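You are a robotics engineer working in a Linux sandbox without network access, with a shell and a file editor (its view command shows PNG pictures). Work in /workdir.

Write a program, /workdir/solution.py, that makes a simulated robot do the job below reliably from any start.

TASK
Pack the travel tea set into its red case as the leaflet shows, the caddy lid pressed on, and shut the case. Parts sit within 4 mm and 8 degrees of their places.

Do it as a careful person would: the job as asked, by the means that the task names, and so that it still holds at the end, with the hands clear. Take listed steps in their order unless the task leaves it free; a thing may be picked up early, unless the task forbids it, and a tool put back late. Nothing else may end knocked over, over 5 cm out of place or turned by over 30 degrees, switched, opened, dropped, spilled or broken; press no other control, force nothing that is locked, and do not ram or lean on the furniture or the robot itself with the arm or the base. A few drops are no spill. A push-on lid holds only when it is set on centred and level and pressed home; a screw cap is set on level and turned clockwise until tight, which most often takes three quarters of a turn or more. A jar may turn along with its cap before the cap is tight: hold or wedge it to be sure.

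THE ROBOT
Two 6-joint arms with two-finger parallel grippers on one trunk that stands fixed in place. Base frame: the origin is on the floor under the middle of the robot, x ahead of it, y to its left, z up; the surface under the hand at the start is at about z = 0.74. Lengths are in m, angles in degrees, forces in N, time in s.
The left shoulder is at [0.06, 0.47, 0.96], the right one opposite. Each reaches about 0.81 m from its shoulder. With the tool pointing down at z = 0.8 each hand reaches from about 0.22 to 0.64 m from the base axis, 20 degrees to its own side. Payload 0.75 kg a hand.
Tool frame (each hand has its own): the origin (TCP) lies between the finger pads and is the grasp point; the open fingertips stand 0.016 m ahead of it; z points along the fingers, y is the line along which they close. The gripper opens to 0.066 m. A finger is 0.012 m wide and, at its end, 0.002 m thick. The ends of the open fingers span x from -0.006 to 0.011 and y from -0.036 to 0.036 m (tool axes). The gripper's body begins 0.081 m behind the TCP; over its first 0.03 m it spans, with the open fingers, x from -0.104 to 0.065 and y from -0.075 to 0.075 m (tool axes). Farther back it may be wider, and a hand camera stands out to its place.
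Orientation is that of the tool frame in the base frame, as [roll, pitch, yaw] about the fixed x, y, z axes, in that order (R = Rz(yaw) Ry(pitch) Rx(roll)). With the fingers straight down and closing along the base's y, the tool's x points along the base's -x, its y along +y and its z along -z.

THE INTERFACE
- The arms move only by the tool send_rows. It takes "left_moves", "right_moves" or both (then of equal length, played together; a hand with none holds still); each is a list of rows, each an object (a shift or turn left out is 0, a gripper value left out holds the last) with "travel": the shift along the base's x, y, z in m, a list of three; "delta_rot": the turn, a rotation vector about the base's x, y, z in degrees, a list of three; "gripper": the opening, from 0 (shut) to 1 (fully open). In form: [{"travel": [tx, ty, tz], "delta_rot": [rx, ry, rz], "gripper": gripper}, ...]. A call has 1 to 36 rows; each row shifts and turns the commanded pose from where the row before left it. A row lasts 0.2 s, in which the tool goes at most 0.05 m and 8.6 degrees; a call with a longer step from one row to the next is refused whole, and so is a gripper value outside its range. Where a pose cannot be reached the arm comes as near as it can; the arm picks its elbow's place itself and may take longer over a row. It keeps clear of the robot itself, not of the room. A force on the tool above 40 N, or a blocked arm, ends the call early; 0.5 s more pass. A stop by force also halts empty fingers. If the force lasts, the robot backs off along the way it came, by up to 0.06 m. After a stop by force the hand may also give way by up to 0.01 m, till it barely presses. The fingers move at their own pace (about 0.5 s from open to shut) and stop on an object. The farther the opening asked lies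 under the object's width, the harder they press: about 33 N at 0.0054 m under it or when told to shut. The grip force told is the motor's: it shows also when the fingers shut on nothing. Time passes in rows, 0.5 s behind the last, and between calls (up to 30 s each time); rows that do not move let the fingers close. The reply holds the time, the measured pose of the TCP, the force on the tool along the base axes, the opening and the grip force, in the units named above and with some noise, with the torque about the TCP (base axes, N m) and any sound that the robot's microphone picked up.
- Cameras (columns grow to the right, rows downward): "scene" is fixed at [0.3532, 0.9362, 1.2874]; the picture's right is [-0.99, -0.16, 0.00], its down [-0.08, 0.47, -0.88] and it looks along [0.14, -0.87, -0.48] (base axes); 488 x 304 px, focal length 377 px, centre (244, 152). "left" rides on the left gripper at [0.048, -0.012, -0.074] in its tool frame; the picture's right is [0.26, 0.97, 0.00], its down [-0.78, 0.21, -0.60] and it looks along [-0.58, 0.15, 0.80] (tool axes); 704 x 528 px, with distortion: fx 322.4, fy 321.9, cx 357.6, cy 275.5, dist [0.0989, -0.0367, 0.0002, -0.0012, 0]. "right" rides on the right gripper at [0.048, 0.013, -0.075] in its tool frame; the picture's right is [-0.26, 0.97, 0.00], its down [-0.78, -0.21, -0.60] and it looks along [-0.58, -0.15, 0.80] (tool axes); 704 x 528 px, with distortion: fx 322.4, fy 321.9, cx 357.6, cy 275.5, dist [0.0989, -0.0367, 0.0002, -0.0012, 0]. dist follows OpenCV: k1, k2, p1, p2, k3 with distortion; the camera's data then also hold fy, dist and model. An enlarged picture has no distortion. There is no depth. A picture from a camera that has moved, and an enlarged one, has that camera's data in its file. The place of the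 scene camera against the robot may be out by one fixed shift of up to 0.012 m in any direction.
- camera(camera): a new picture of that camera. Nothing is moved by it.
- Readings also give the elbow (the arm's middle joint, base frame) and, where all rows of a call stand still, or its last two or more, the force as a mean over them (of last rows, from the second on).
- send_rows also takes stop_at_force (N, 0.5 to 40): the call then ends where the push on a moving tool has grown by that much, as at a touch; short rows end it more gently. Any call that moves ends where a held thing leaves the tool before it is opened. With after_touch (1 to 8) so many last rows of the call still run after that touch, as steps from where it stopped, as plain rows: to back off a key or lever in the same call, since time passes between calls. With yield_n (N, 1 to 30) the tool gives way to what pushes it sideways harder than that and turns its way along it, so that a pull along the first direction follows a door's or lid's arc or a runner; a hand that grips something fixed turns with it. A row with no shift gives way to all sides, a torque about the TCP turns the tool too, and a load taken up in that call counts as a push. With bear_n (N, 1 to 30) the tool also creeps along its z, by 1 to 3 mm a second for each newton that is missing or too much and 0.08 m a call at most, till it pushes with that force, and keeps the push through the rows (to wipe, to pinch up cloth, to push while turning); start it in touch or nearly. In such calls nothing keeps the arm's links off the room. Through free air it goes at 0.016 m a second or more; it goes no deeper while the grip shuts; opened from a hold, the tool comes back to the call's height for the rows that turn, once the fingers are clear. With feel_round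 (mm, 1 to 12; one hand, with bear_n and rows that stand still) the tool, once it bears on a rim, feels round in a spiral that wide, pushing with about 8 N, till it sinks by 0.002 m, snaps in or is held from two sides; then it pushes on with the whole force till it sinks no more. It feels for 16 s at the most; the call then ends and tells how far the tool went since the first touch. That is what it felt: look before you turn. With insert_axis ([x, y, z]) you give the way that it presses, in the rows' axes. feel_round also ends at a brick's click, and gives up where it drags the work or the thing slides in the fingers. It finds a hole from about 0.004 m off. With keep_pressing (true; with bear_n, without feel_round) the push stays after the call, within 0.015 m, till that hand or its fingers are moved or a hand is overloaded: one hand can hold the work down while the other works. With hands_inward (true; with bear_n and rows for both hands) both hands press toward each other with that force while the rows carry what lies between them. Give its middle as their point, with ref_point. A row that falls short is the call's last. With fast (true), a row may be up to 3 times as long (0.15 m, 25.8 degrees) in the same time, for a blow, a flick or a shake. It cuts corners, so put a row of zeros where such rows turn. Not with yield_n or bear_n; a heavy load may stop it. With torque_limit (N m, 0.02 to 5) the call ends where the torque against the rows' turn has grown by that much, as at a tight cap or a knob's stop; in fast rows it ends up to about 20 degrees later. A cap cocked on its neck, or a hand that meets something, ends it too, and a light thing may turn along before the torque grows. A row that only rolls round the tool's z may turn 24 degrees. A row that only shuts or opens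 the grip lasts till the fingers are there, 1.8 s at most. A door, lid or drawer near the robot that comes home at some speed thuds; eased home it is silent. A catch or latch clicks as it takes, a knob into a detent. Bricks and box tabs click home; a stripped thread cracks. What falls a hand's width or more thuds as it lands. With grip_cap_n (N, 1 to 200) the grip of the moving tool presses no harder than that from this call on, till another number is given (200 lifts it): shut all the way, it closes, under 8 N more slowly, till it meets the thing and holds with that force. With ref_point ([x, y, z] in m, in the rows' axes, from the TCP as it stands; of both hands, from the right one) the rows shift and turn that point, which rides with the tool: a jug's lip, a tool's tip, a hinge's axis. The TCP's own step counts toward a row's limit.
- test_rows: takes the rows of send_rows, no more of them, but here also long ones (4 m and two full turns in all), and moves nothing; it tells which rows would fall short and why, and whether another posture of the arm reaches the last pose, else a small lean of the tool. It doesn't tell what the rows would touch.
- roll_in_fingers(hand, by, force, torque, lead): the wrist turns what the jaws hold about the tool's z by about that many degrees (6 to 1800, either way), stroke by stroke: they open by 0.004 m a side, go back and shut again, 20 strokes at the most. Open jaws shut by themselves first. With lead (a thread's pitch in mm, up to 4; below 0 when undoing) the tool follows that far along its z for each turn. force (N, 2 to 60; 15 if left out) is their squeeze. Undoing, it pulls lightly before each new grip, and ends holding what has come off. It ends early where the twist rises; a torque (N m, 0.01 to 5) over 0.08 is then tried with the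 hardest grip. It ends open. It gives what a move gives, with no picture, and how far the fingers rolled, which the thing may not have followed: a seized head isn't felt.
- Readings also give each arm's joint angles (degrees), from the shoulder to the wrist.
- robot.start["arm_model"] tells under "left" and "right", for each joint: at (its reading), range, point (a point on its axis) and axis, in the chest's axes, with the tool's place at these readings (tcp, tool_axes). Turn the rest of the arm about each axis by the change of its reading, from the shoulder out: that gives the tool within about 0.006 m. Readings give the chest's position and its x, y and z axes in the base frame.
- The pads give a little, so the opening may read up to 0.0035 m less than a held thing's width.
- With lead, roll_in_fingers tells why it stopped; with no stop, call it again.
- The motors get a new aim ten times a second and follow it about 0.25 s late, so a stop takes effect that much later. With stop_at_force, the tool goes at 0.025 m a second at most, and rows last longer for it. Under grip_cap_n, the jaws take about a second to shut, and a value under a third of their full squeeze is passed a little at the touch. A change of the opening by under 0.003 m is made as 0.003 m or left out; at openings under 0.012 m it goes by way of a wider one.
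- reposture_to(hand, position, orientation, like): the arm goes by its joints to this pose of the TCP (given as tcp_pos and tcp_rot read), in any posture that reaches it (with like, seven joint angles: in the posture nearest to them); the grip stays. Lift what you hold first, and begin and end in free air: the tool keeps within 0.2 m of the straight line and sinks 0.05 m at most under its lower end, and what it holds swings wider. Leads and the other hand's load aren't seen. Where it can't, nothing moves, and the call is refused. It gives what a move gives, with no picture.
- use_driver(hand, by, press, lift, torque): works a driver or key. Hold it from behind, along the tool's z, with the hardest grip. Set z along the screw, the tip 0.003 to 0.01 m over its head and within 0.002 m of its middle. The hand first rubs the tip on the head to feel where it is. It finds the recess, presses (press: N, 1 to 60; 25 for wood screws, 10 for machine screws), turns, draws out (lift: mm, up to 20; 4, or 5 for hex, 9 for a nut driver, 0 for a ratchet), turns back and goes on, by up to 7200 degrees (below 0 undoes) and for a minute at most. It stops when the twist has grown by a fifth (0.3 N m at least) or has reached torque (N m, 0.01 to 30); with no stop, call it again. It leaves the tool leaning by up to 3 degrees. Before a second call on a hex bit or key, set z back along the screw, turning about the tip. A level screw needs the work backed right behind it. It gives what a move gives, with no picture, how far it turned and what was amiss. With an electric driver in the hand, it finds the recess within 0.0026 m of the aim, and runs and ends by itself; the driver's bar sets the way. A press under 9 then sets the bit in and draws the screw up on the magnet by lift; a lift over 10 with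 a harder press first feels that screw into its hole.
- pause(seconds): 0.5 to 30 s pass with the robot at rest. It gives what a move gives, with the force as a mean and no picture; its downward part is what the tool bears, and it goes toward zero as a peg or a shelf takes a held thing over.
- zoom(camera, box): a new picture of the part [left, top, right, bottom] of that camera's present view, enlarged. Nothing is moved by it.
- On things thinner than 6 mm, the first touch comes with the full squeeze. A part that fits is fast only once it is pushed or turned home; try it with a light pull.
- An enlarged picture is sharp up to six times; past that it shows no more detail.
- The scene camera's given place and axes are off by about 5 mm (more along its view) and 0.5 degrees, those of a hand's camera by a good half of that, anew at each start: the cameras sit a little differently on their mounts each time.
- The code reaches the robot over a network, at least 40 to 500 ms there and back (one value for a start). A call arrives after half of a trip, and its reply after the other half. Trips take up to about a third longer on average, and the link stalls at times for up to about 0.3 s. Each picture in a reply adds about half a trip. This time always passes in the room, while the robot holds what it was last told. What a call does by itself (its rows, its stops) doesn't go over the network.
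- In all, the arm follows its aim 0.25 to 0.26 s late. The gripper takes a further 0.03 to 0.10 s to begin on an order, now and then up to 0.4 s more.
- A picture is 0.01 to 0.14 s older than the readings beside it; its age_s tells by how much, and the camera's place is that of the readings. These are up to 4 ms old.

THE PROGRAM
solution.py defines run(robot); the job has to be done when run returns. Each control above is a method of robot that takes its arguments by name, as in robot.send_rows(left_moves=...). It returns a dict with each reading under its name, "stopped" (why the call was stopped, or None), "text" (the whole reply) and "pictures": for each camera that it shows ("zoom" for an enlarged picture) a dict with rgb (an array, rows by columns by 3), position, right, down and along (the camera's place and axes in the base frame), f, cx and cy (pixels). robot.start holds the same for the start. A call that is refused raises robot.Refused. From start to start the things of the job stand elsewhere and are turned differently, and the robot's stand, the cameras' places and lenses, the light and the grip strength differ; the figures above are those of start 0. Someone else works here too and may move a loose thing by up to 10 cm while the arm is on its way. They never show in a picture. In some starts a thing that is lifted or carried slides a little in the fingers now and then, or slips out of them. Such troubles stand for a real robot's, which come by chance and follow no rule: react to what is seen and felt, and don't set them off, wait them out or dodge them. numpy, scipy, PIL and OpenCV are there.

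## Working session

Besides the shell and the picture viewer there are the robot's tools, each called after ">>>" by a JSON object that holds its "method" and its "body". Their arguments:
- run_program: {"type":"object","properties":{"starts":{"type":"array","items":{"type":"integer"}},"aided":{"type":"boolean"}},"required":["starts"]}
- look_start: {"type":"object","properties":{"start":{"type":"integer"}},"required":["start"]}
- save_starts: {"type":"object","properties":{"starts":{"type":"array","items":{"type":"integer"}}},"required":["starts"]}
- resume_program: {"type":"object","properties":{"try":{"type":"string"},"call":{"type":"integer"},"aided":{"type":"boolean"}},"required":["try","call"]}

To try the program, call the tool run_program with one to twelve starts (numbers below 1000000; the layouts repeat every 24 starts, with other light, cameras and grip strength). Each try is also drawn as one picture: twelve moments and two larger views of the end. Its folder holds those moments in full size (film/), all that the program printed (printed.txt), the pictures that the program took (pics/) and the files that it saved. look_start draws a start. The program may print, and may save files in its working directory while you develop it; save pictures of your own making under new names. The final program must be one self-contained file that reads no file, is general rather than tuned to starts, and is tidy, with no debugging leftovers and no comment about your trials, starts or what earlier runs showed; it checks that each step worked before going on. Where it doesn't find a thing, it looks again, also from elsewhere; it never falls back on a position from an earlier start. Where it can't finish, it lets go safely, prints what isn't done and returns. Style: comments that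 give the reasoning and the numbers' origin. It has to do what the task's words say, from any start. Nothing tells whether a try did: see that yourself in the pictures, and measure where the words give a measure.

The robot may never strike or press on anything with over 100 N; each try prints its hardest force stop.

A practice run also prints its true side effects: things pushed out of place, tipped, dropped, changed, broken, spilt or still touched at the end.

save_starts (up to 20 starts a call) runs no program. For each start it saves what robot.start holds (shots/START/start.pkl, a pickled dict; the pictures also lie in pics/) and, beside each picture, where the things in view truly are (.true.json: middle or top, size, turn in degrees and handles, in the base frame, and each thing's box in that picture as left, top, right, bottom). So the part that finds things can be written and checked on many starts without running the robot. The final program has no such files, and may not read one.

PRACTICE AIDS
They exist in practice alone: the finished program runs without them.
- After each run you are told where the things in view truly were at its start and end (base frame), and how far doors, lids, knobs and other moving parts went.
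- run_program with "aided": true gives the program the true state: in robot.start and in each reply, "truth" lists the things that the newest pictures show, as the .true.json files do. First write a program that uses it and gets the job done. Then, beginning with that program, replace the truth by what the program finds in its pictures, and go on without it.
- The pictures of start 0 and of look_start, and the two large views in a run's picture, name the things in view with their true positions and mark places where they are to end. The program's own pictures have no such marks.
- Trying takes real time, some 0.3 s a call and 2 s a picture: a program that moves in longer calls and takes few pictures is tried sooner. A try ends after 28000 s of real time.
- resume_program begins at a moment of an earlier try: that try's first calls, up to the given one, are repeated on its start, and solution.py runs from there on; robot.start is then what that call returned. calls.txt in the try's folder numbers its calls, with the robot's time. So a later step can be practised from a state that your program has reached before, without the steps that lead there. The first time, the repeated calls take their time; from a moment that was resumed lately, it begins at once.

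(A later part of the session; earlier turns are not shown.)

```bash
cd /workdir && cat src/60_scene.py dev/build.py dev/devhead.py dev/x1.py dev/mont.py dev/layouts.py
```

```text
# ---------------------------------------------------------------- the scene and moving in it

SKY = TABLE + 0.30                          # the open lid and the leaflet stay below this


class Scene:
    """What is known of the things on the table, and how the arms get about among them."""

    def __init__(self, robot):
        self.robot = robot
        self.arms = [Arm(robot, 'right'), Arm(robot, 'left')]
        self.case = None
        self.lid_angle = LID_OPEN
        self.parts = []
        # Until the table has been surveyed, all that might stand on it counts as being there.
        self.fixtures = [Solid.between(np.eye(4), (0.15, -0.9, TABLE), (1.1, 0.9, SKY - 0.02))]
        self.random = np.random.default_rng(0)

    def solids(self, without=()):
        solids = self.fixtures + ([] if self.case is None else case_solids(self.case, self.lid_angle))
        for part in self.parts:
            if part.pose is not None and part not in without:
                solids += part.solids()
        return solids

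    # -- paths

    @staticmethod
    def polar(arm, tool):
        """A tool pose as heading, range and height from the shoulder, swing off plumb, and roll."""
        x, y, _ = tool[:3, 3] - arm.shoulder
        heading = np.arctan2(y, x)
        rotation = turn('z', -heading) @ tool[:3, :3] @ DOWN
        return np.r_[heading, np.hypot(x, y), tool[2, 3], Rotation.from_matrix(rotation).as_euler('YXZ')]

    @staticmethod
    def sweep(arm, stations):
        """Tool poses through polar stations. Such a way stays in reach and never overwinds the wrist."""
        per_step = np.array([2.4 * DEG, 0.02, 0.02, 4 * DEG, 4 * DEG, 4 * DEG])
        polars = np.concatenate([np.linspace(a, b, 2 * int(norm((b - a) / per_step) / 2) + 3)[1:]
                                 for a, b in zip(stations, stations[1:]) if np.any(a != b)])
        heading, reach, z, pitch, lean, roll = polars.T
        place = np.c_[arm.shoulder[0] + reach * np.cos(heading), arm.shoulder[1] + reach * np.sin(heading), z]
        return frame(place, turn('z', heading) @ turn('y', pitch) @ turn('x', lean) @ turn('z', roll) @ DOWN)

    def detours(self, start, goal):
        """Lists of stations from start to goal, the low and short ones first."""
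        yield [start, goal]
        for z in np.arange(max(start[2], goal[2]), SKY + 0.12, 0.02):
            above = [np.r_[end[:2], z, end[3:]] for end in (start, goal)]
            yield [start, *above, goal]
            for reach in (0.5, 0.42, 0.34):
                if reach < max(start[1], goal[1]):
                    drawn_in = [np.r_[end[0], min(reach, end[1]), end[2:]] for end in above]
                    lifted = [np.r_[end[:2], min(z, end[2] + 0.08), end[3:]] for end in (start, goal)]
                    yield [start, lifted[0], *drawn_in, lifted[1], goal]
        scatter = np.array([0.2, 0.06, 0.03, 0.2, 0.1, 0.5])
        for _ in range(250):
            lift = np.r_[0, 0, self.random.uniform(0, 0.1), 0, 0, 0]
            middle = [end + lift + scatter * self.random.normal((0, -1, 1, 0, 0, 0)) for end in (start, goal)]
            yield [start, start + lift / 2, *middle, goal + lift / 2, goal]

    def route(self, arm, tool, opening):
        """The lowest way to a tool pose that keeps clear of everything."""
        solids = self.solids(without=[arm.held])
        load = arm.held.corners(arm.hold) if arm.held else None
        ends = np.array([arm.tool, tool])
        at_ends = arm.clearance(ends, solids, opening, load)
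        least_leeway = min(0.0, *arm.leeway(ends)) - 0.3 * DEG
        best, best_lack = None, 8 * MM
        for stations in self.detours(self.polar(arm, ends[0]), self.polar(arm, tool)):
            tools = self.sweep(arm, stations)
            if arm.leeway(tools).min() < least_leeway or np.abs(np.diff(arm.joints_for(tools), axis=0)).max() > 1:
                continue
            # The moving arm strays by about 1 cm; less room will do only where an end has less.
            from_ends = norm(tools[:, None, :3, 3] - ends[:, :3, 3])
            wanted = np.minimum(18 * MM, (at_ends - MM + 0.1 * from_ends).min(1))
            lack = np.max(wanted - arm.clearance(tools, solids, opening, load))
            if lack < best_lack:
                best, best_lack = tools[1::2], lack
            if lack <= 0:
                break
        if best is None:
            raise Trouble(f'the {arm.side} arm has no clear way')
        return best

    def travel(self, arm, tool, opening=None):
        """Moves a hand through free air, the other arm first out of its way."""
        for other in self.arms:
            if other is not arm and self.in_the_way(other, arm, tool):
                self.park(other)
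        arm.follow(self.route(arm, tool, max(arm.opening, opening or 0)), opening)

    @staticmethod
    def in_the_way(other, arm, tool):
        """Hands are 0.12 m in radius; the idle one keeps twice that and more to its own side."""
        furthest = max(other.outward * tool[1, 3], other.outward * arm.tool[1, 3])
        return other.outward * other.tool[1, 3] < min(furthest + 0.32, 0.5)

    def park(self, arm):
        place = (arm.shoulder[0] + 0.24, arm.shoulder[1] + arm.outward * 0.07, SKY + 0.04)
        if self.parts:
            place = (*place[:2], TABLE + 0.18)
        arm.follow(self.route(arm, frame(place, DOWN), arm.opening))

    # -- choosing where to look from

    def viewpoints(self, arm, targets, distances, count=500):
        """Random reachable and free tool poses from which the camera points at one of the targets."""
        uniform = self.random.uniform
        targets = targets[self.random.integers(len(targets), size=count)]
        heading = np.arctan2(*(targets - arm.shoulder).T[1::-1]) + uniform(-110, 110, count) * DEG
        rotations = tool_rotation(heading, uniform(-30, 35, count) * DEG, uniform(-30, 30, count) * DEG)
        # The picture is free of the fingers above its middle.
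        sight = carry(inverse(arm.tool) @ arm.eye, uniform(*distances, (count, 1)) * [0, -0.28, 0.96])
        tools = frame(targets - (rotations @ sight[..., None])[..., 0], rotations)
        tools = tools[(arm.leeway(tools) > 4 * DEG) & (tools[:, 2, 3] > TABLE + 0.06) & (tools[:, 0, 3] > 0.2)]
        load = arm.held.corners(arm.hold) if arm.held else None
        return tools[arm.clearance(tools, self.solids(without=[arm.held]), FULL_OPEN, load) > 30 * MM]

    def sight_of(self, arm, tools, points):
        """For each tool pose and point, 0 if it is hidden, else the sine of the view's steepness."""
        eyes = tools @ inverse(arm.tool) @ arm.eye
        free = arm.lens.free_of(finger_bodies(arm))
        free = cv2.erode(free, np.ones((25, 25), np.uint8), borderValue=0)
        seen = sample(free, arm.lens.pixels(carry(inverse(eyes), points))) > 0
        if self.case is not None:
            lid = Solid.between(lid_pose(self.case, self.lid_angle), (-CASE_HALF[0], -2 * CASE_HALF[1], 0),
                                (CASE_HALF[0], 0, LID_DEPTH))
            seen &= ~lid.hides(eyes[:, None, :3, 3], points)
        rays = eyes[:, None, :3, 3] - points
        return seen * rays[..., 2] / norm(rays)

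    def tour(self, arm, tools):
        """Visits the tool poses, always the nearest next, and yields a view from each."""
        tools = list(tools)
        while tools:
            ways = [np.abs(arm.joints_for(tool) - arm.joints).max() for tool in tools]
            try:
                self.travel(arm, tools.pop(int(np.argmin(ways))))
            except Trouble as trouble:
                print('A view is left out:', trouble)
                continue
            yield View(arm)

    def scan(self, arm, points, count, distances):
        """Up to count views that between them show each of the points twice or more, steeply."""
        tools = self.viewpoints(arm, points, distances, 2500)
        if len(tools) == 0:
            return []
        eyes = (tools @ inverse(arm.tool) @ arm.eye)[:, :3, 3]
        worth = self.sight_of(arm, tools, points) ** 2 * np.minimum(1, 0.35 / norm(eyes[:, None] - points))
        # Views that need little twist of the wrist are quicker to reach.
        ease = 1 - 0.12 * np.abs(arm.joints_for(tools)[:, 5] - arm.joints[5])
        covered, chosen = np.zeros(len(points)), []
        for _ in range(count):
            chosen.append(int(np.argmax(ease * (worth @ np.exp(-2 * covered)))))
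            covered += worth[chosen[-1]]
            ease = ease * np.minimum(1, norm(eyes - eyes[chosen[-1]]) / 0.07)   # apart, they give depth
        return list(self.tour(arm, tools[sorted(set(chosen))]))

    # -- calibration

    def calibrate(self):
        """Finds the case, and from views of it each arm's errors."""
        sightings = []
        for arm in self.arms:
            if arm.tool[2, 3] < SKY + 0.04:
                arm.follow(frame((*arm.tool[:2, 3], SKY + 0.05), DOWN))
        for arm in self.arms:
            view, fit = self.find_case(arm)
            self.case = upright((*fit.pose[:2, 3], FOAM_TOP), yaw_of(fit.pose))
            sightings.append((arm, view.joints, inverse(view.eye) @ fit.pose))
            self.adjust(sightings)
            # Parts are under 7 cm tall; the leaflet stands farther off than all of them.
            self.fixtures = [Solid.between(np.eye(4), (0.15, -0.9, TABLE), (1.1, 0.9, TABLE + 0.07)),
                             Solid.between(np.eye(4), (0.62, -0.9, TABLE), (1.1, 0.9, SKY - 0.03))]
            for _ in range(4):
                missing = 11 - sum(sighting[0] is arm for sighting in sightings)
                for view in self.tour(arm, self.telling_views(arm, sightings, min(missing, 7))):
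                    view.mask(case_solids(self.case)[1:])
                    fit = Fit([view], FOAM_OUTLINE, self.case, ANY_POSE, (10, 8, 5, 3, 3), signed=True)
                    if fit.share < 0.8:
                        fit = search_case(view)
                    if fit and fit.hits > 150 and fit.share > 0.7:
                        sightings.append((arm, view.joints, inverse(view.eye) @ fit.pose))
                        self.adjust(sightings)
            if sum(sighting[0] is arm for sighting in sightings) < 6:
                raise Trouble(f'the {arm.side} hand cannot see the case well enough')

    def find_case(self, arm):
        """Looks from one place after another until the foam shows. Returns the view and the fit."""
        targets = grid(np.arange(0.35, 0.7, 0.05), span(0.25, 0.05), (FOAM_TOP,))
        for attempt in range(12):
            view = View(arm)
            fit = search_case(view)
            if fit:
                return view, fit
            if self.case is not None and attempt < 4:
                wanted = carry(self.case, FOAM_OUTLINE[::4, 0])
            else:
                wanted = targets[norm(targets - targets[self.random.integers(len(targets))]) < 0.25]
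            tools = self.viewpoints(arm, wanted, (0.3, 0.55), 1500)
            if len(tools):
                self.travel(arm, tools[np.argmax(self.sight_of(arm, tools, wanted).sum(1))])
        raise Trouble('the case is nowhere to be seen')

    def telling_views(self, arm, sightings, count):
        """Tool poses with a good view of the foam, picked to tell the most about the arm's errors."""
        if count <= 0:
            return []
        edges = carry(self.case, FOAM_OUTLINE[::4, 0])
        tools = self.viewpoints(arm, (edges + 2 * self.case[:3, 3]) / 3, (0.17, 0.48), 4000)
        sight = self.sight_of(arm, tools, edges)
        tools = tools[np.argsort(-np.minimum(sight, 0.7).mean(1))[:max(len(tools) // 3, 20)]]
        known = [joints for who, joints, _ in sightings if who is arm]
        joints = np.r_[known, arm.joints_for(tools)]
        seen_as = inverse(arm.eye_at(joints, arm.errors)) @ self.case
        slopes = np.stack([as_six(inverse(self.case) @ arm.eye_at(joints, arm.errors + 0.01 * change) @ seen_as)
                           for change in np.diag(ERROR_SPREAD)], 1) / (0.01 * SIGHTING_NOISE)
        gains = slopes @ np.swapaxes(slopes, 1, 2)
        information = np.eye(len(ERROR_SPREAD)) + gains[:len(known)].sum(0)
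        chosen = []
        for _ in range(min(count, len(tools))):
            chosen.append(int(np.argmax(np.linalg.slogdet(information + gains[len(known):])[1])))
            information = information + gains[len(known) + chosen[-1]]
        return tools[sorted(set(chosen))]

    def adjust(self, sightings):
        """Finds the arms' errors and the case's pose that best explain all sightings of the foam."""
        size = len(ERROR_SPREAD)

        def misfit(values):
            case = upright((*values[-3:-1], FOAM_TOP), values[-1])
            gaps = []
            for arm, errors in zip(self.arms, values[:-3].reshape(2, size)):
                gaps.append(errors / ERROR_SPREAD)
                own = [sighting[1:] for sighting in sightings if sighting[0] is arm]
                if own:
                    joints, seen_as = map(np.array, zip(*own))
                    gaps.append(np.ravel(as_six(inverse(case) @ arm.eye_at(joints, errors) @ seen_as)
                                         / SIGHTING_NOISE))
                    # The fingertips are known to lie within some millimetres of their reading.
                    true, read = (arm.links(joints[0], share * errors)[1][:3, 3] for share in (1, 0))
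                    gaps.append((true - read) / (7 * MM))
            return np.concatenate(gaps)

        start = np.r_[self.arms[0].errors, self.arms[1].errors, self.case[:2, 3], yaw_of(self.case)]
        result = least_squares(misfit, start, x_scale=np.r_[ERROR_SPREAD, ERROR_SPREAD, 0.01, 0.01, 0.05],
                               loss='soft_l1', f_scale=3, max_nfev=25)
        self.arms[0].errors, self.arms[1].errors = result.x[:-3].reshape(2, size)
        self.case = upright((*result.x[-3:-1], FOAM_TOP), result.x[-1])
        note('adjust', len(sightings), rms=np.sqrt(np.mean(result.fun ** 2)), case=result.x[-3:] / [MM, MM, DEG])  #DEV


SIGHTING_NOISE = np.array([0.25 * MM] * 3 + [0.07 * DEG] * 3)   # mostly the readings' rounding

#!/usr/bin/env python3
# build.py [final | experiment-file]
import glob,sys
src=''.join(open(f).read() for f in sorted(glob.glob('/workdir/src/[0-9]*.py')))
if sys.argv[1:]==['final']:
    src=''.join(l for l in src.splitlines(True) if '#DEV' not in l).rstrip()+'\n'
else:
    src+=open('/workdir/dev/devhead.py').read()
    open('/workdir/dev/lib.py','w').write(src)
    if sys.argv[1:]:src+=open(sys.argv[1]).read()
    src+='\n_run=run\ndef run(robot): dev_run(_run,robot)\n'
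open('/workdir/solution.py','w').write(src);compile(src,'solution.py','exec');print(len(src.splitlines()),'lines')

# ---- DEV ----
import pickle, time
LOG=[];NOTES=[]
def fmt(v):
    if isinstance(v,(np.ndarray,list,tuple)) and len(v) and not isinstance(v[0],str): return np.array2string(np.asarray(v,float),precision=2,suppress_small=True,separator=',',max_line_width=300).replace(' ','')
    return f'{v:.2f}' if isinstance(v,(float,np.floating)) else str(v)
def note(*a,**k):
    s=f'[{len(LOG)}] '+' '.join(map(fmt,a))+' '+' '.join(f'{n}={fmt(v)}' for n,v in k.items());NOTES.append(s)
    if globals().get('ECHO'):_print(s)
_print=print
def print(*a): note('PRINT',*a); _print(*a)
class Recorder:
    def __init__(s,r): s._r=r;s.start=r.start;s.Refused=r.Refused
    def __getattr__(s,n):
        def call(**k):
            o=getattr(s._r,n)(**k);e=dict(o);e['pictures']={c:{a:b for a,b in p.items() if a!='rgb'} for c,p in o['pictures'].items()}
            LOG.append((n,k,e))
            if o['stopped']:note('STOPPED',o['stopped'])
            for line in o['text'].split('\n'):
                if 'sound' in line or 'heard' in line:note('SOUND',line)
            return o
        return call
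def truth_of(name):
    for n,k,o in LOG[::-1]:
        if o['pictures']: return [t for t in o.get('truth',[]) if t['name'].endswith(name)]
    return []
def dev_run(f,robot):
    t0=time.time();c0=time.process_time()
    try: f(Recorder(robot))
    finally:
        note('real',time.time()-t0,'cpu',time.process_time()-c0)
        st=dict(robot.start);st['pictures']={c:{a:b for a,b in p.items() if a!='rgb'} for c,p in st['pictures'].items()}
        pickle.dump((st,LOG,globals().get('KEEP')),open('log.pkl','wb'));open('notes.txt','w').write('\n'.join(NOTES)+'\n')
KEEP={}
def run(robot):
    sc=Scene(robot);sc.calibrate();note('calibrated')
    pts=grid(np.arange(.22,.82,.035),np.arange(-.72,.62,.035),(TABLE+.02,))
    pts=pts[case_solids(sc.case)[0].distance(pts)>.01]
    n0=len(LOG)
    for arm in sc.arms[::-1]:
        sc.scan(arm,pts[arm.outward*(pts[:,1]-sc.case[1,3])>-.03],8,(.25,.5))
    KEEP.update(case=sc.case,errors=[a.errors for a in sc.arms],survey=(n0,len(LOG)))
    rng=np.random.default_rng(0)
    for arm in sc.arms:
        T=frame((.45,arm.outward*.25,.88),tool_rotation(-arm.outward*.5,0.2))
        sc.travel(arm,T)
        for w in(.05,.028,.012,.066):
            arm.follow(T,w);arm.follow(T)
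            if w<.06:View(arm)
        for i in range(5):
            G=shifted(T,rng.normal(size=3)*[.004,.004,.01]);m=[]
            for k in range(4):
                arm.follow(G);m.append(fmt(np.round(arm.miss(G,(0,0,TIP))*1000,1)))
            note('settle',*m)
        sc.park(arm)
import cv2,numpy as np,sys
def mont(files,out,cols=2,scale=1.0,gamma=1.0):
    ims=[cv2.imread(f) if isinstance(f,str) else f for f in files]
    h=max(i.shape[0] for i in ims);w=max(i.shape[1] for i in ims)
    T=[]
    for f,i in zip(files,ims):
        t=np.zeros((h,w,3),np.uint8);t[:i.shape[0],:i.shape[1]]=i
        if gamma!=1:t=(255*(t/255.)**gamma).astype(np.uint8)
        t=cv2.resize(t,None,fx=scale,fy=scale,interpolation=cv2.INTER_AREA if scale<1 else cv2.INTER_CUBIC)
        if isinstance(f,str):cv2.putText(t,f.split('/')[-1],(3,12),0,.45,(0,255,255))
        T.append(t)
    while len(T)%cols:T.append(np.zeros_like(T[0]))
    cv2.imwrite(out,np.vstack([np.hstack(T[i:i+cols]) for i in range(0,len(T),cols)]))
if __name__=='__main__':
    mont(sys.argv[4:],'/workdir/dev/m.png',int(sys.argv[1]),float(sys.argv[2]),float(sys.argv[3]))
import json,glob,pickle,numpy as np,cv2
def truth(s):
    out=[]
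    for c in ('scene','left','right'):
        for t in json.load(open(f'/workdir/shots/{s}/pics/000_{c}.true.json'))['things']:
            if not any(o['name']==t['name'] and np.allclose(o['centre'],t['centre']) for o in out): out.append(t)
    return out
if __name__=='__main__':
    tiles=[]
    for s in range(24):
        T=truth(s); d=pickle.load(open(f'shots/{s}/start.pkl','rb'))
        im=np.full((230,450,3),255,np.uint8)
        P=lambda x,y:(int(225-y*280),int(230-(x-0.05)*280))
        for t in T:
            c=t['centre']
            if 'size' in t:
                a=np.radians(t['yaw']);u=np.array([np.cos(a),np.sin(a)]);v=np.array([-u[1],u[0]])
                pts=[P(*(np.array(c[:2])+u*t['size'][0]/2*i+v*t['size'][1]/2*j)) for i,j in((1,1),(1,-1),(-1,-1),(-1,1))]
                cv2.polylines(im,[np.array(pts)],True,(0,0,200))
                n=t['name'].split()[-1][:5]
                cv2.putText(im,n,P(c[0],c[1]+.04),0,0.33,(0,0,0))
        for y in(.47,-.47): cv2.circle(im,P(.06,y),4,(255,0,0),-1)
        cv2.putText(im,str(s),(5,15),0,.5,(0,0,0)); cv2.rectangle(im,(0,0),(449,229),(0,0,0))
        tiles.append(im)
        case=[t for t in T if t['name']=='tea case'][0]
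        print(s,len(T),case['centre'],case['size'],case['yaw'],d['pictures']['scene']['position'],d['pictures']['scene']['f'],d['chest position'],[t['now'] for t in T if 'now' in t], d['pictures']['left']['f'],d['pictures']['left']['dist'])
    for k in range(2):
        cv2.imwrite(f'dev/lay{k}.png',np.vstack([np.hstack(tiles[k*12+i*3:k*12+i*3+3]) for i in range(4)]))
    from collections import defaultdict
    S=defaultdict(set)
    for s in range(24):
        for t in truth(s):
            if 'size' in t:S[t['name']].add((tuple(t['size']),tuple(t['foot_top_z']),t['tilt']))
    for k,v in S.items():print(k,v)
```

View /workdir/start0/pics/000_scene.png

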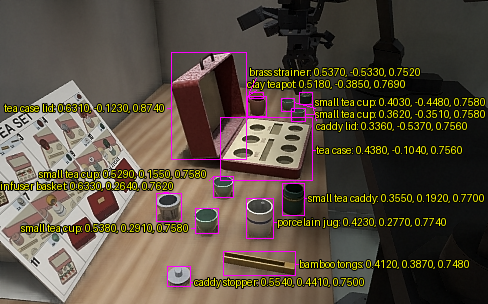

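View /workdir/start0/pics/000_right.png

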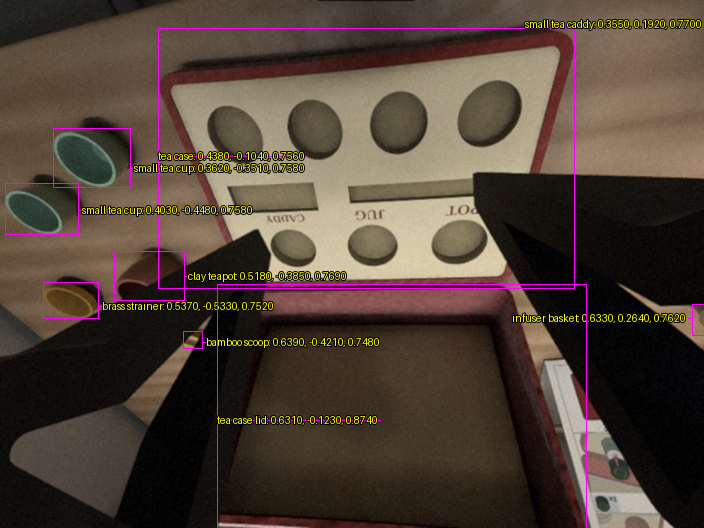

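View /workdir/dev/leaf.png

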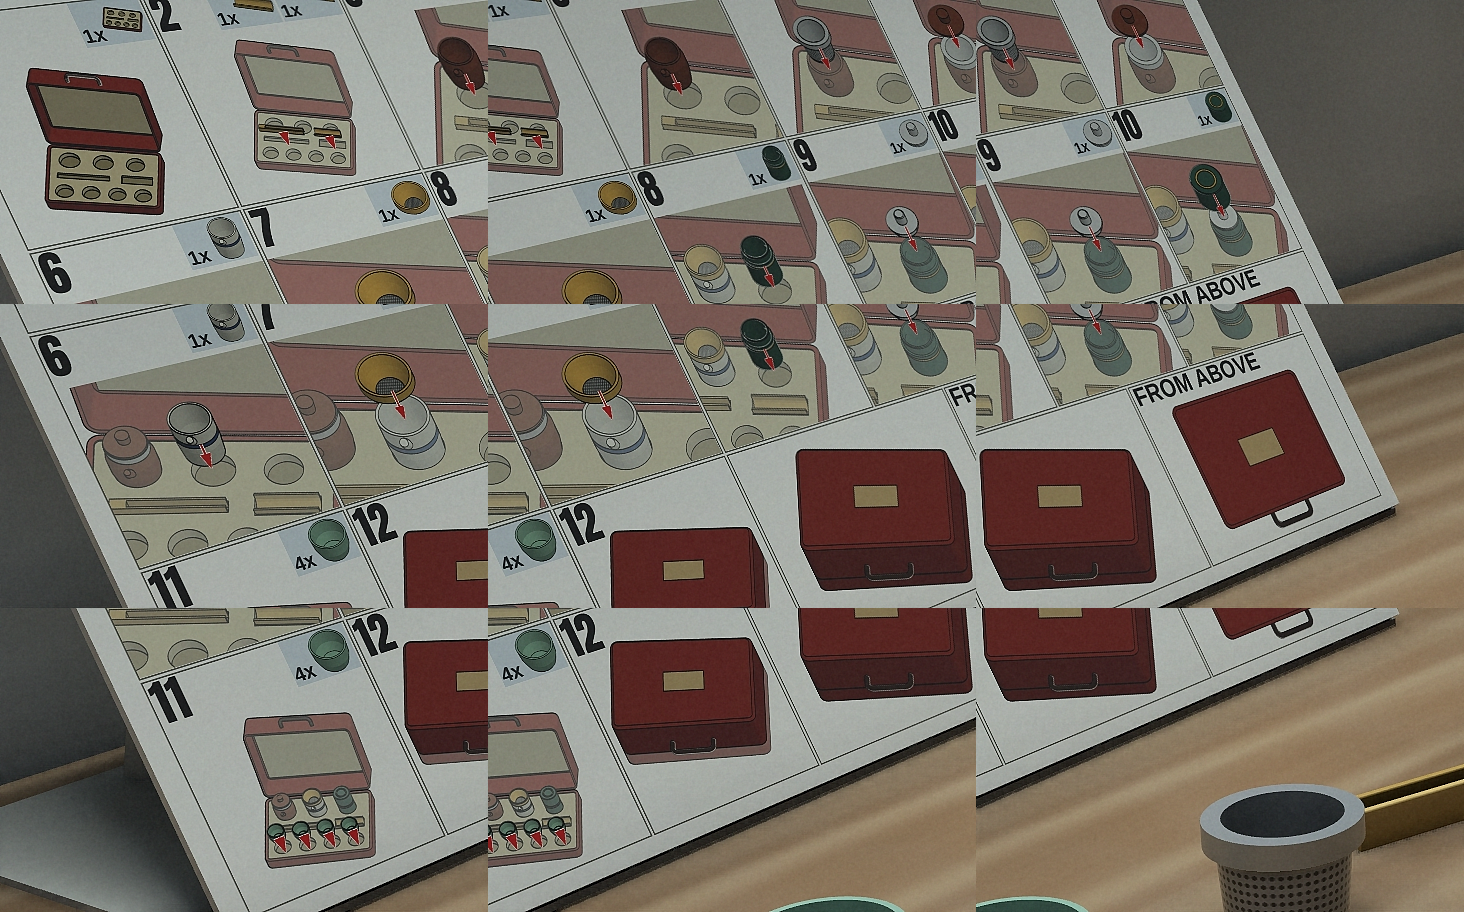

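View /workdir/dev/parts.png

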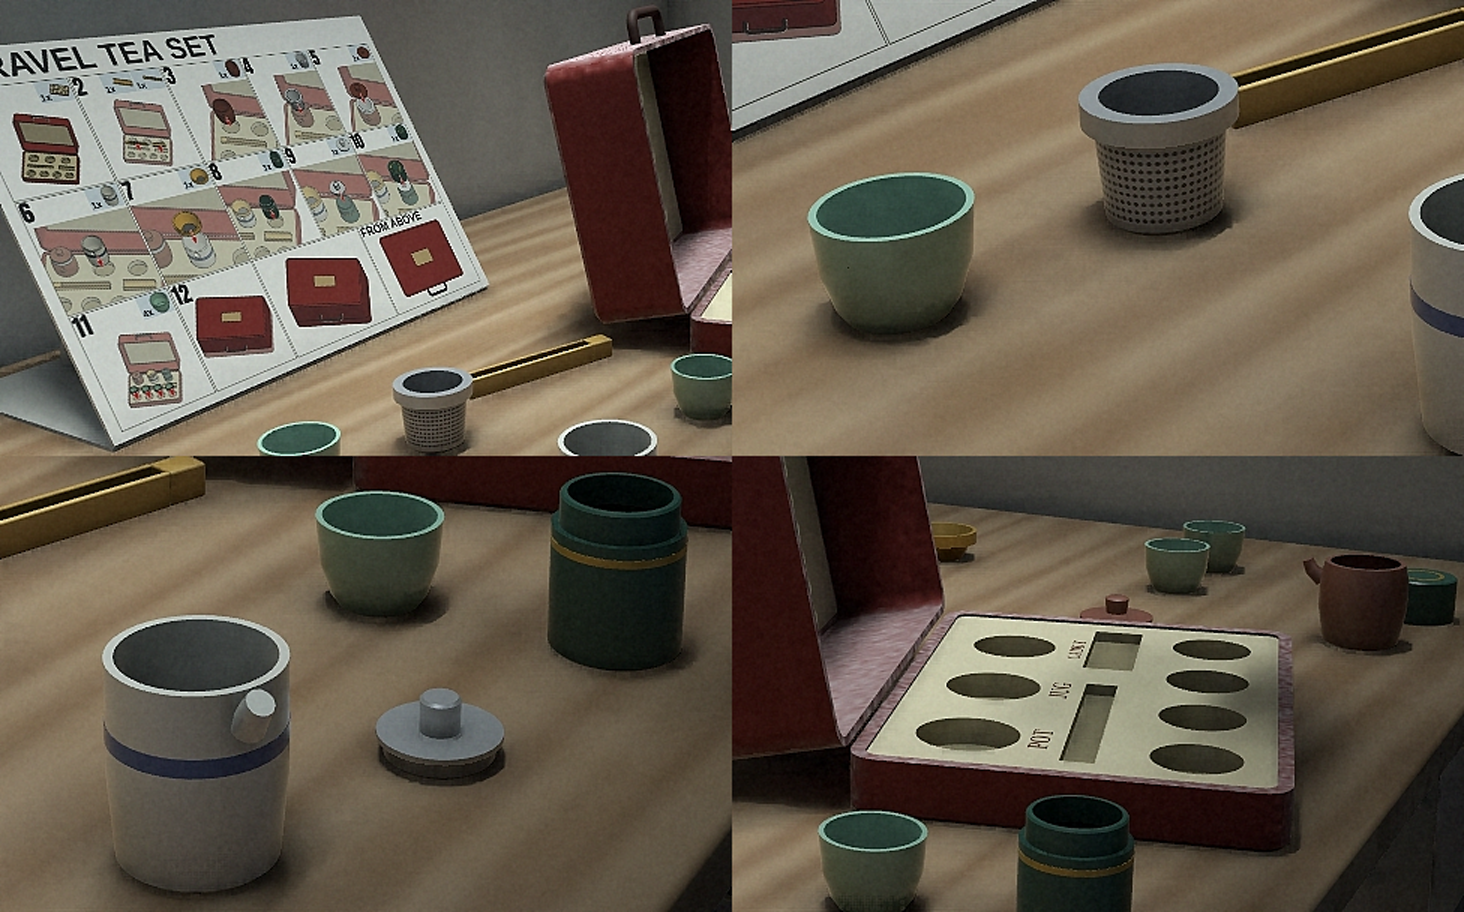

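View /workdir/dev/lay0.png

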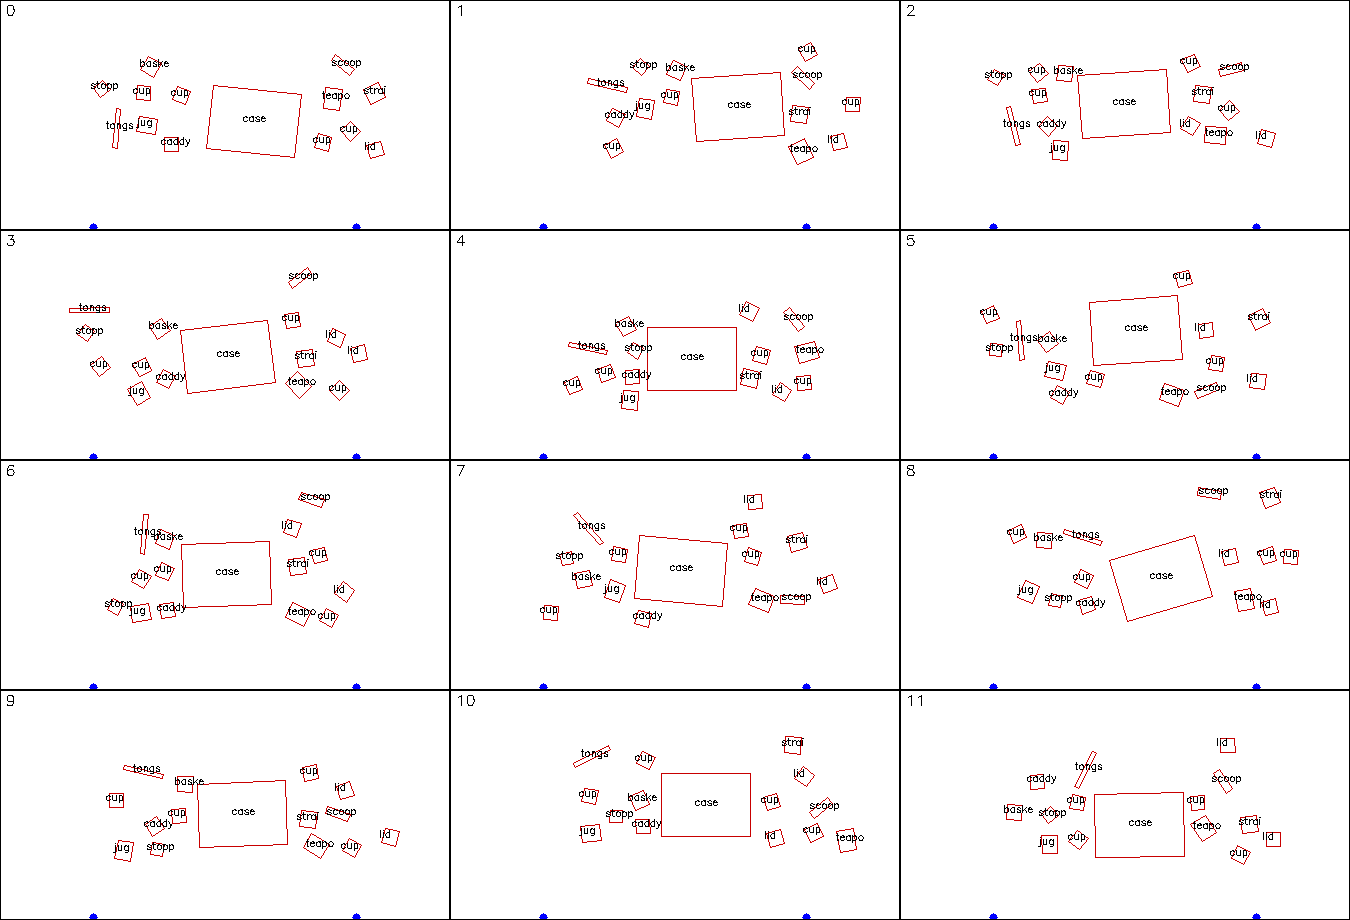

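View /workdir/dev/lay1.png

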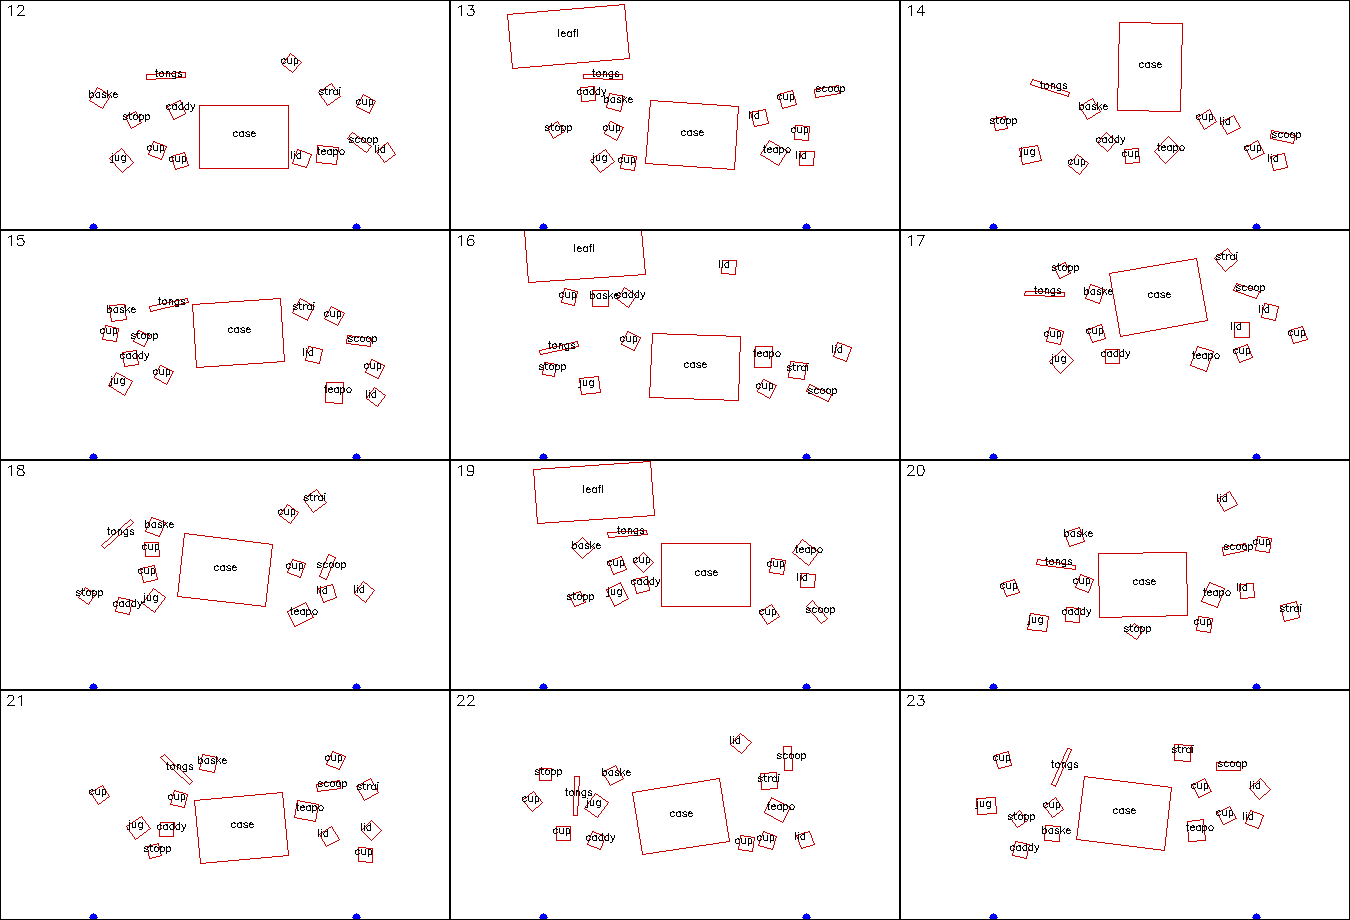

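```bash
cd /workdir && cat dev/t8.py dev/cam.py dev/plot.py; cat runs/008_start0/notes.txt | cut -c1-200; ls runs/008_start0/pics | head -70 | tr '\n' ' '; head -20 runs/008_start0/calls.txt | cut -c1-200
```

```text
from lib import *
import lib,sys
from layouts import truth
from mont import mont
class Fake:
    def __init__(s,n): s.start=pickle.load(open(f'../shots/{n}/start.pkl','rb'))
    def camera(s,camera): return s.start
T=[]
for n in range(24):
    sc=Scene(Fake(n));c=[t for t in truth(n) if t['name']=='tea case'][0];row=[]
    for arm in sc.arms:
        t0=time.time();v=View(arm);f=search_case(v)
        row.append(f'{f.hits} {f.share:.2f} {fmt((f.pose[:2,3]-c["centre"][:2])*1000)} {wrap(yaw_of(f.pose)-c["yaw"]*DEG)/DEG:.0f}' if f else 'none')
    lib._print(n,row,round(time.time()-t0,1))
for n,side,m in((3,1,(5.69,.82,-4.82)),(3,0,(.04,.89,.88)),(4,1,(2.42,-.51,-4.28)),(4,0,(2.55,1.04,-5.3))):
    sc=Scene(Fake(n));arm=sc.arms[side];arm.errors[12:15]=np.array(m)*MM;v=View(arm)
    im=(255*(sc.robot.start['pictures'][arm.side]['rgb'][...,::-1]/255)**.6).astype(np.uint8).copy()
    cv2.drawContours(im,cv2.findContours(v.free,cv2.RETR_LIST,cv2.CHAIN_APPROX_NONE)[0],-1,(0,255,0));T.append(im[120:])
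mont(T,'m.png',2,.8)
import numpy as np,cv2,json
from scipy.spatial.transform import Rotation as Ro
class Cam:
    def __init__(s,p):
        s.pos=np.array(p['position'],float)
        R=np.array([p['right'],p['down'],p['along']],float).T
        u,_,v=np.linalg.svd(R); s.R=u@v
        s.f=np.array([p['f'],p.get('fy',p['f'])]);s.c=np.array([p['cx'],p['cy']])
        s.dist=np.array(p.get('dist',np.zeros(5)),float); s.rgb=p.get('rgb')
    def pix(s,Q):
        xy=Q[...,:2]/np.maximum(Q[...,2:],1e-3);x,y=xy[...,0],xy[...,1]
        k1,k2,p1,p2,k3=s.dist;r2=np.minimum(x*x+y*y,2.2)
        g=1+r2*(k1+r2*(k2+r2*k3))
        return np.stack([x*g+2*p1*x*y+p2*(r2+2*x*x),y*g+p1*(r2+2*y*y)+2*p2*x*y],-1)*s.f+s.c
    def project(s,P): return s.pix((np.asarray(P)-s.pos)@s.R)
    def ray(s,uv):
        K=np.array([[s.f[0],0,s.c[0]],[0,s.f[1],s.c[1]],[0,0,1]])
        n=cv2.undistortPointsIter(np.asarray(uv,float).reshape(-1,1,2),K,s.dist,None,None,(3,30,1e-6)).reshape(-1,2)
        return np.c_[n,np.ones(len(n))]@s.R.T
    def onz(s,uv,z):
        r=s.ray(uv);return s.pos+r*((z-s.pos[2])/r[:,2:])
def load(f):
    p=json.load(open(f.replace('.png','.json')));p['rgb']=cv2.imread(f)[...,::-1].copy();return Cam(p)
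def Rz(a):return Ro.from_euler('z',a,degrees=True).as_matrix()
import numpy as np,cv2
def panel(xs,ys,title,w=240,h=200,cols=None):
    im=np.full((h,w,3),255,np.uint8);xs=np.array(xs,float);ys=np.array(ys,float)
    x0,x1,y0,y1=xs.min(),xs.max()+1e-9,ys.min(),ys.max()+1e-9
    X=lambda x:int(10+(x-x0)/(x1-x0)*(w-20));Y=lambda y:int(h-18-(y-y0)/(y1-y0)*(h-36))
    if y0<0<y1:cv2.line(im,(0,Y(0)),(w,Y(0)),(200,200,200))
    if x0<0<x1:cv2.line(im,(X(0),0),(X(0),h),(200,200,200))
    C=[(200,0,0),(0,0,220),(0,150,0),(200,0,200),(0,150,200),(0,0,0)]
    for i,(x,y) in enumerate(zip(xs,ys)):cv2.circle(im,(X(x),Y(y)),2,C[0 if cols is None else int(cols[i])%6],-1)
    cv2.putText(im,f'{title} y[{y0:.2f},{y1:.2f}]',(2,11),0,.38,(0,0,0));cv2.putText(im,f'x[{x0:.2f},{x1:.2f}]',(2,h-4),0,.38,(0,0,0))
    cv2.rectangle(im,(0,0),(w-1,h-1),(0,0,0));return im
def grid(rows,out='/workdir/dev/m.png'):cv2.imwrite(out,np.vstack([np.hstack(r) for r in rows]))
[3] adjust 1 rms=0.30 case=[430.83,-107.69,-97.8]
[6] adjust 2 rms=0.56 case=[438.18,-108.22,-95.75]
[8] adjust 3 rms=0.85 case=[435.35,-105.98,-95.55]
[10] adjust 4 rms=1.02 case=[434.33,-106.06,-95.56]
[12] adjust 5 rms=1.10 case=[434.9,-106.2,-95.71]
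[14] adjust 6 rms=1.26 case=[434.42,-107.01,-95.78]
[16] adjust 7 rms=1.40 case=[434.03,-107.32,-95.71]
[18] adjust 8 rms=1.48 case=[434.07,-107.38,-95.76]
[20] adjust 9 rms=1.61 case=[433.95,-107.65,-95.8]
[22] adjust 10 rms=1.59 case=[433.91,-107.7,-95.78]
[24] adjust 11 rms=1.64 case=[433.82,-107.76,-95.79]
[27] adjust 12 rms=1.59 case=[432.52,-105.75,-95.55]
[30] adjust 13 rms=1.63 case=[431.23,-104.51,-95.35]
[32] adjust 14 rms=1.64 case=[432.47,-106.03,-95.55]
[34] adjust 15 rms=1.62 case=[431.85,-104.89,-95.47]
[36] adjust 16 rms=1.68 case=[431.74,-104.73,-95.45]
[38] adjust 17 rms=1.76 case=[432.2,-105.34,-95.52]
[40] adjust 18 rms=1.85 case=[432.45,-105.1,-95.56]
[42] adjust 19 rms=1.97 case=[432.64,-104.88,-95.6]
[44] adjust 20 rms=2.04 case=[433.01,-105.,-95.67]
[46] adjust 21 rms=2.06 case=[433.1,-104.98,-95.68]
[48] adjust 22 rms=2.06 case=[432.72,-105.01,-95.61]
[48] calibrated 
[96] settle [-0.3,-1.,0.] [0.2,-0.2,-0.2] [1.,0.9,-0.7] [0.5,0.3,-0.6] 
[100] settle [1.3,0.5,0.4] [-0.4,-2.,-0.3] [-0.4,1.1,0.3] [0.7,0.7,1.] 
[104] settle [-0.8,-0.3,-0.5] [1.4,1.4,-0.1] [1.7,0.3,0.7] [0.3,-1.5,0.7] 
[108] settle [0.5,-1.4,0.3] [-1.6,-1.2,-0.6] [-1.5,1.1,-0.9] [1.3,-0.8,-0.3] 
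[112] settle [0.2,0.2,2.] [-2.5,0.3,-1.2] [1.5,0.8,0.8] [3.3,1.2,1.7] 
[129] settle [0.2,-0.4,-1.8] [-1.5,1.2,-2.3] [0.2,-1.3,1.4] [1.7,0.3,1.3] 
[133] settle [-0.,-0.2,-0.6] [-0.7,0.3,-0.3] [-0.6,0.2,-0.2] [0.9,0.2,-0.1] 
[137] settle [0.8,1.3,0.2] [-0.3,-0.2,-0.2] [-0.8,-1.9,-0.] [0.5,-0.4,-0.] 
[141] settle [0.9,-0.2,-0.2] [-0.9,0.2,-0.4] [0.3,0.3,0.3] [0.6,-1.1,0.8] 
[145] settle [-0.4,0.8,-0.9] [0.6,-1.,1.8] [-0.3,-0.6,1.] [-0.8,0.7,-0.6] 
[146] real 203.53 cpu 5.29 
000_left.json 000_left.png 000_right.json 000_right.png 000_scene.json 000_scene.png 003_right.json 003_right.png 007_right.json 007_right.png 009_right.json 009_right.png 013_right.json 013_right.png 015_right.json 015_right.png 018_right.json 018_right.png 020_right.json 020_right.png 023_right.json 023_right.png 025_right.json 025_right.png 028_right.json 028_right.png 030_right.json 030_right.png 031_left.json 031_left.png 034_left.json 034_left.png 038_left.json 038_left.png 040_left.json 040_left.png 043_left.json 043_left.png 045_left.json 045_left.png 048_left.json 048_left.png 050_left.json 050_left.png 052_left.json 052_left.png 055_left.json 055_left.png 057_left.json 057_left.png 060_left.json 060_left.png 062_left.json 062_left.png 065_left.json 065_left.png 067_left.json 067_left.png 070_left.json 070_left.png 072_left.json 072_left.png 074_left.json 074_left.png 077_left.json 077_left.png 079_left.json 079_left.png 081_right.json 081_right.png 1 1.0 s send_rows
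2 1.9 s send_rows
3 2.0 s camera
4 6.4 s send_rows
5 8.8 s send_rows
6 8.9 s camera
7 11.3 s send_rows
8 11.4 s camera
9 17.0 s send_rows
10 17.1 s camera
11 20.2 s send_rows
12 20.3 s camera
13 24.8 s send_rows
14 24.9 s camera
15 27.2 s send_rows
16 27.4 s camera
17 35.1 s send_rows
18 35.2 s camera
19 37.6 s send_rows
20 37.8 s camera
```

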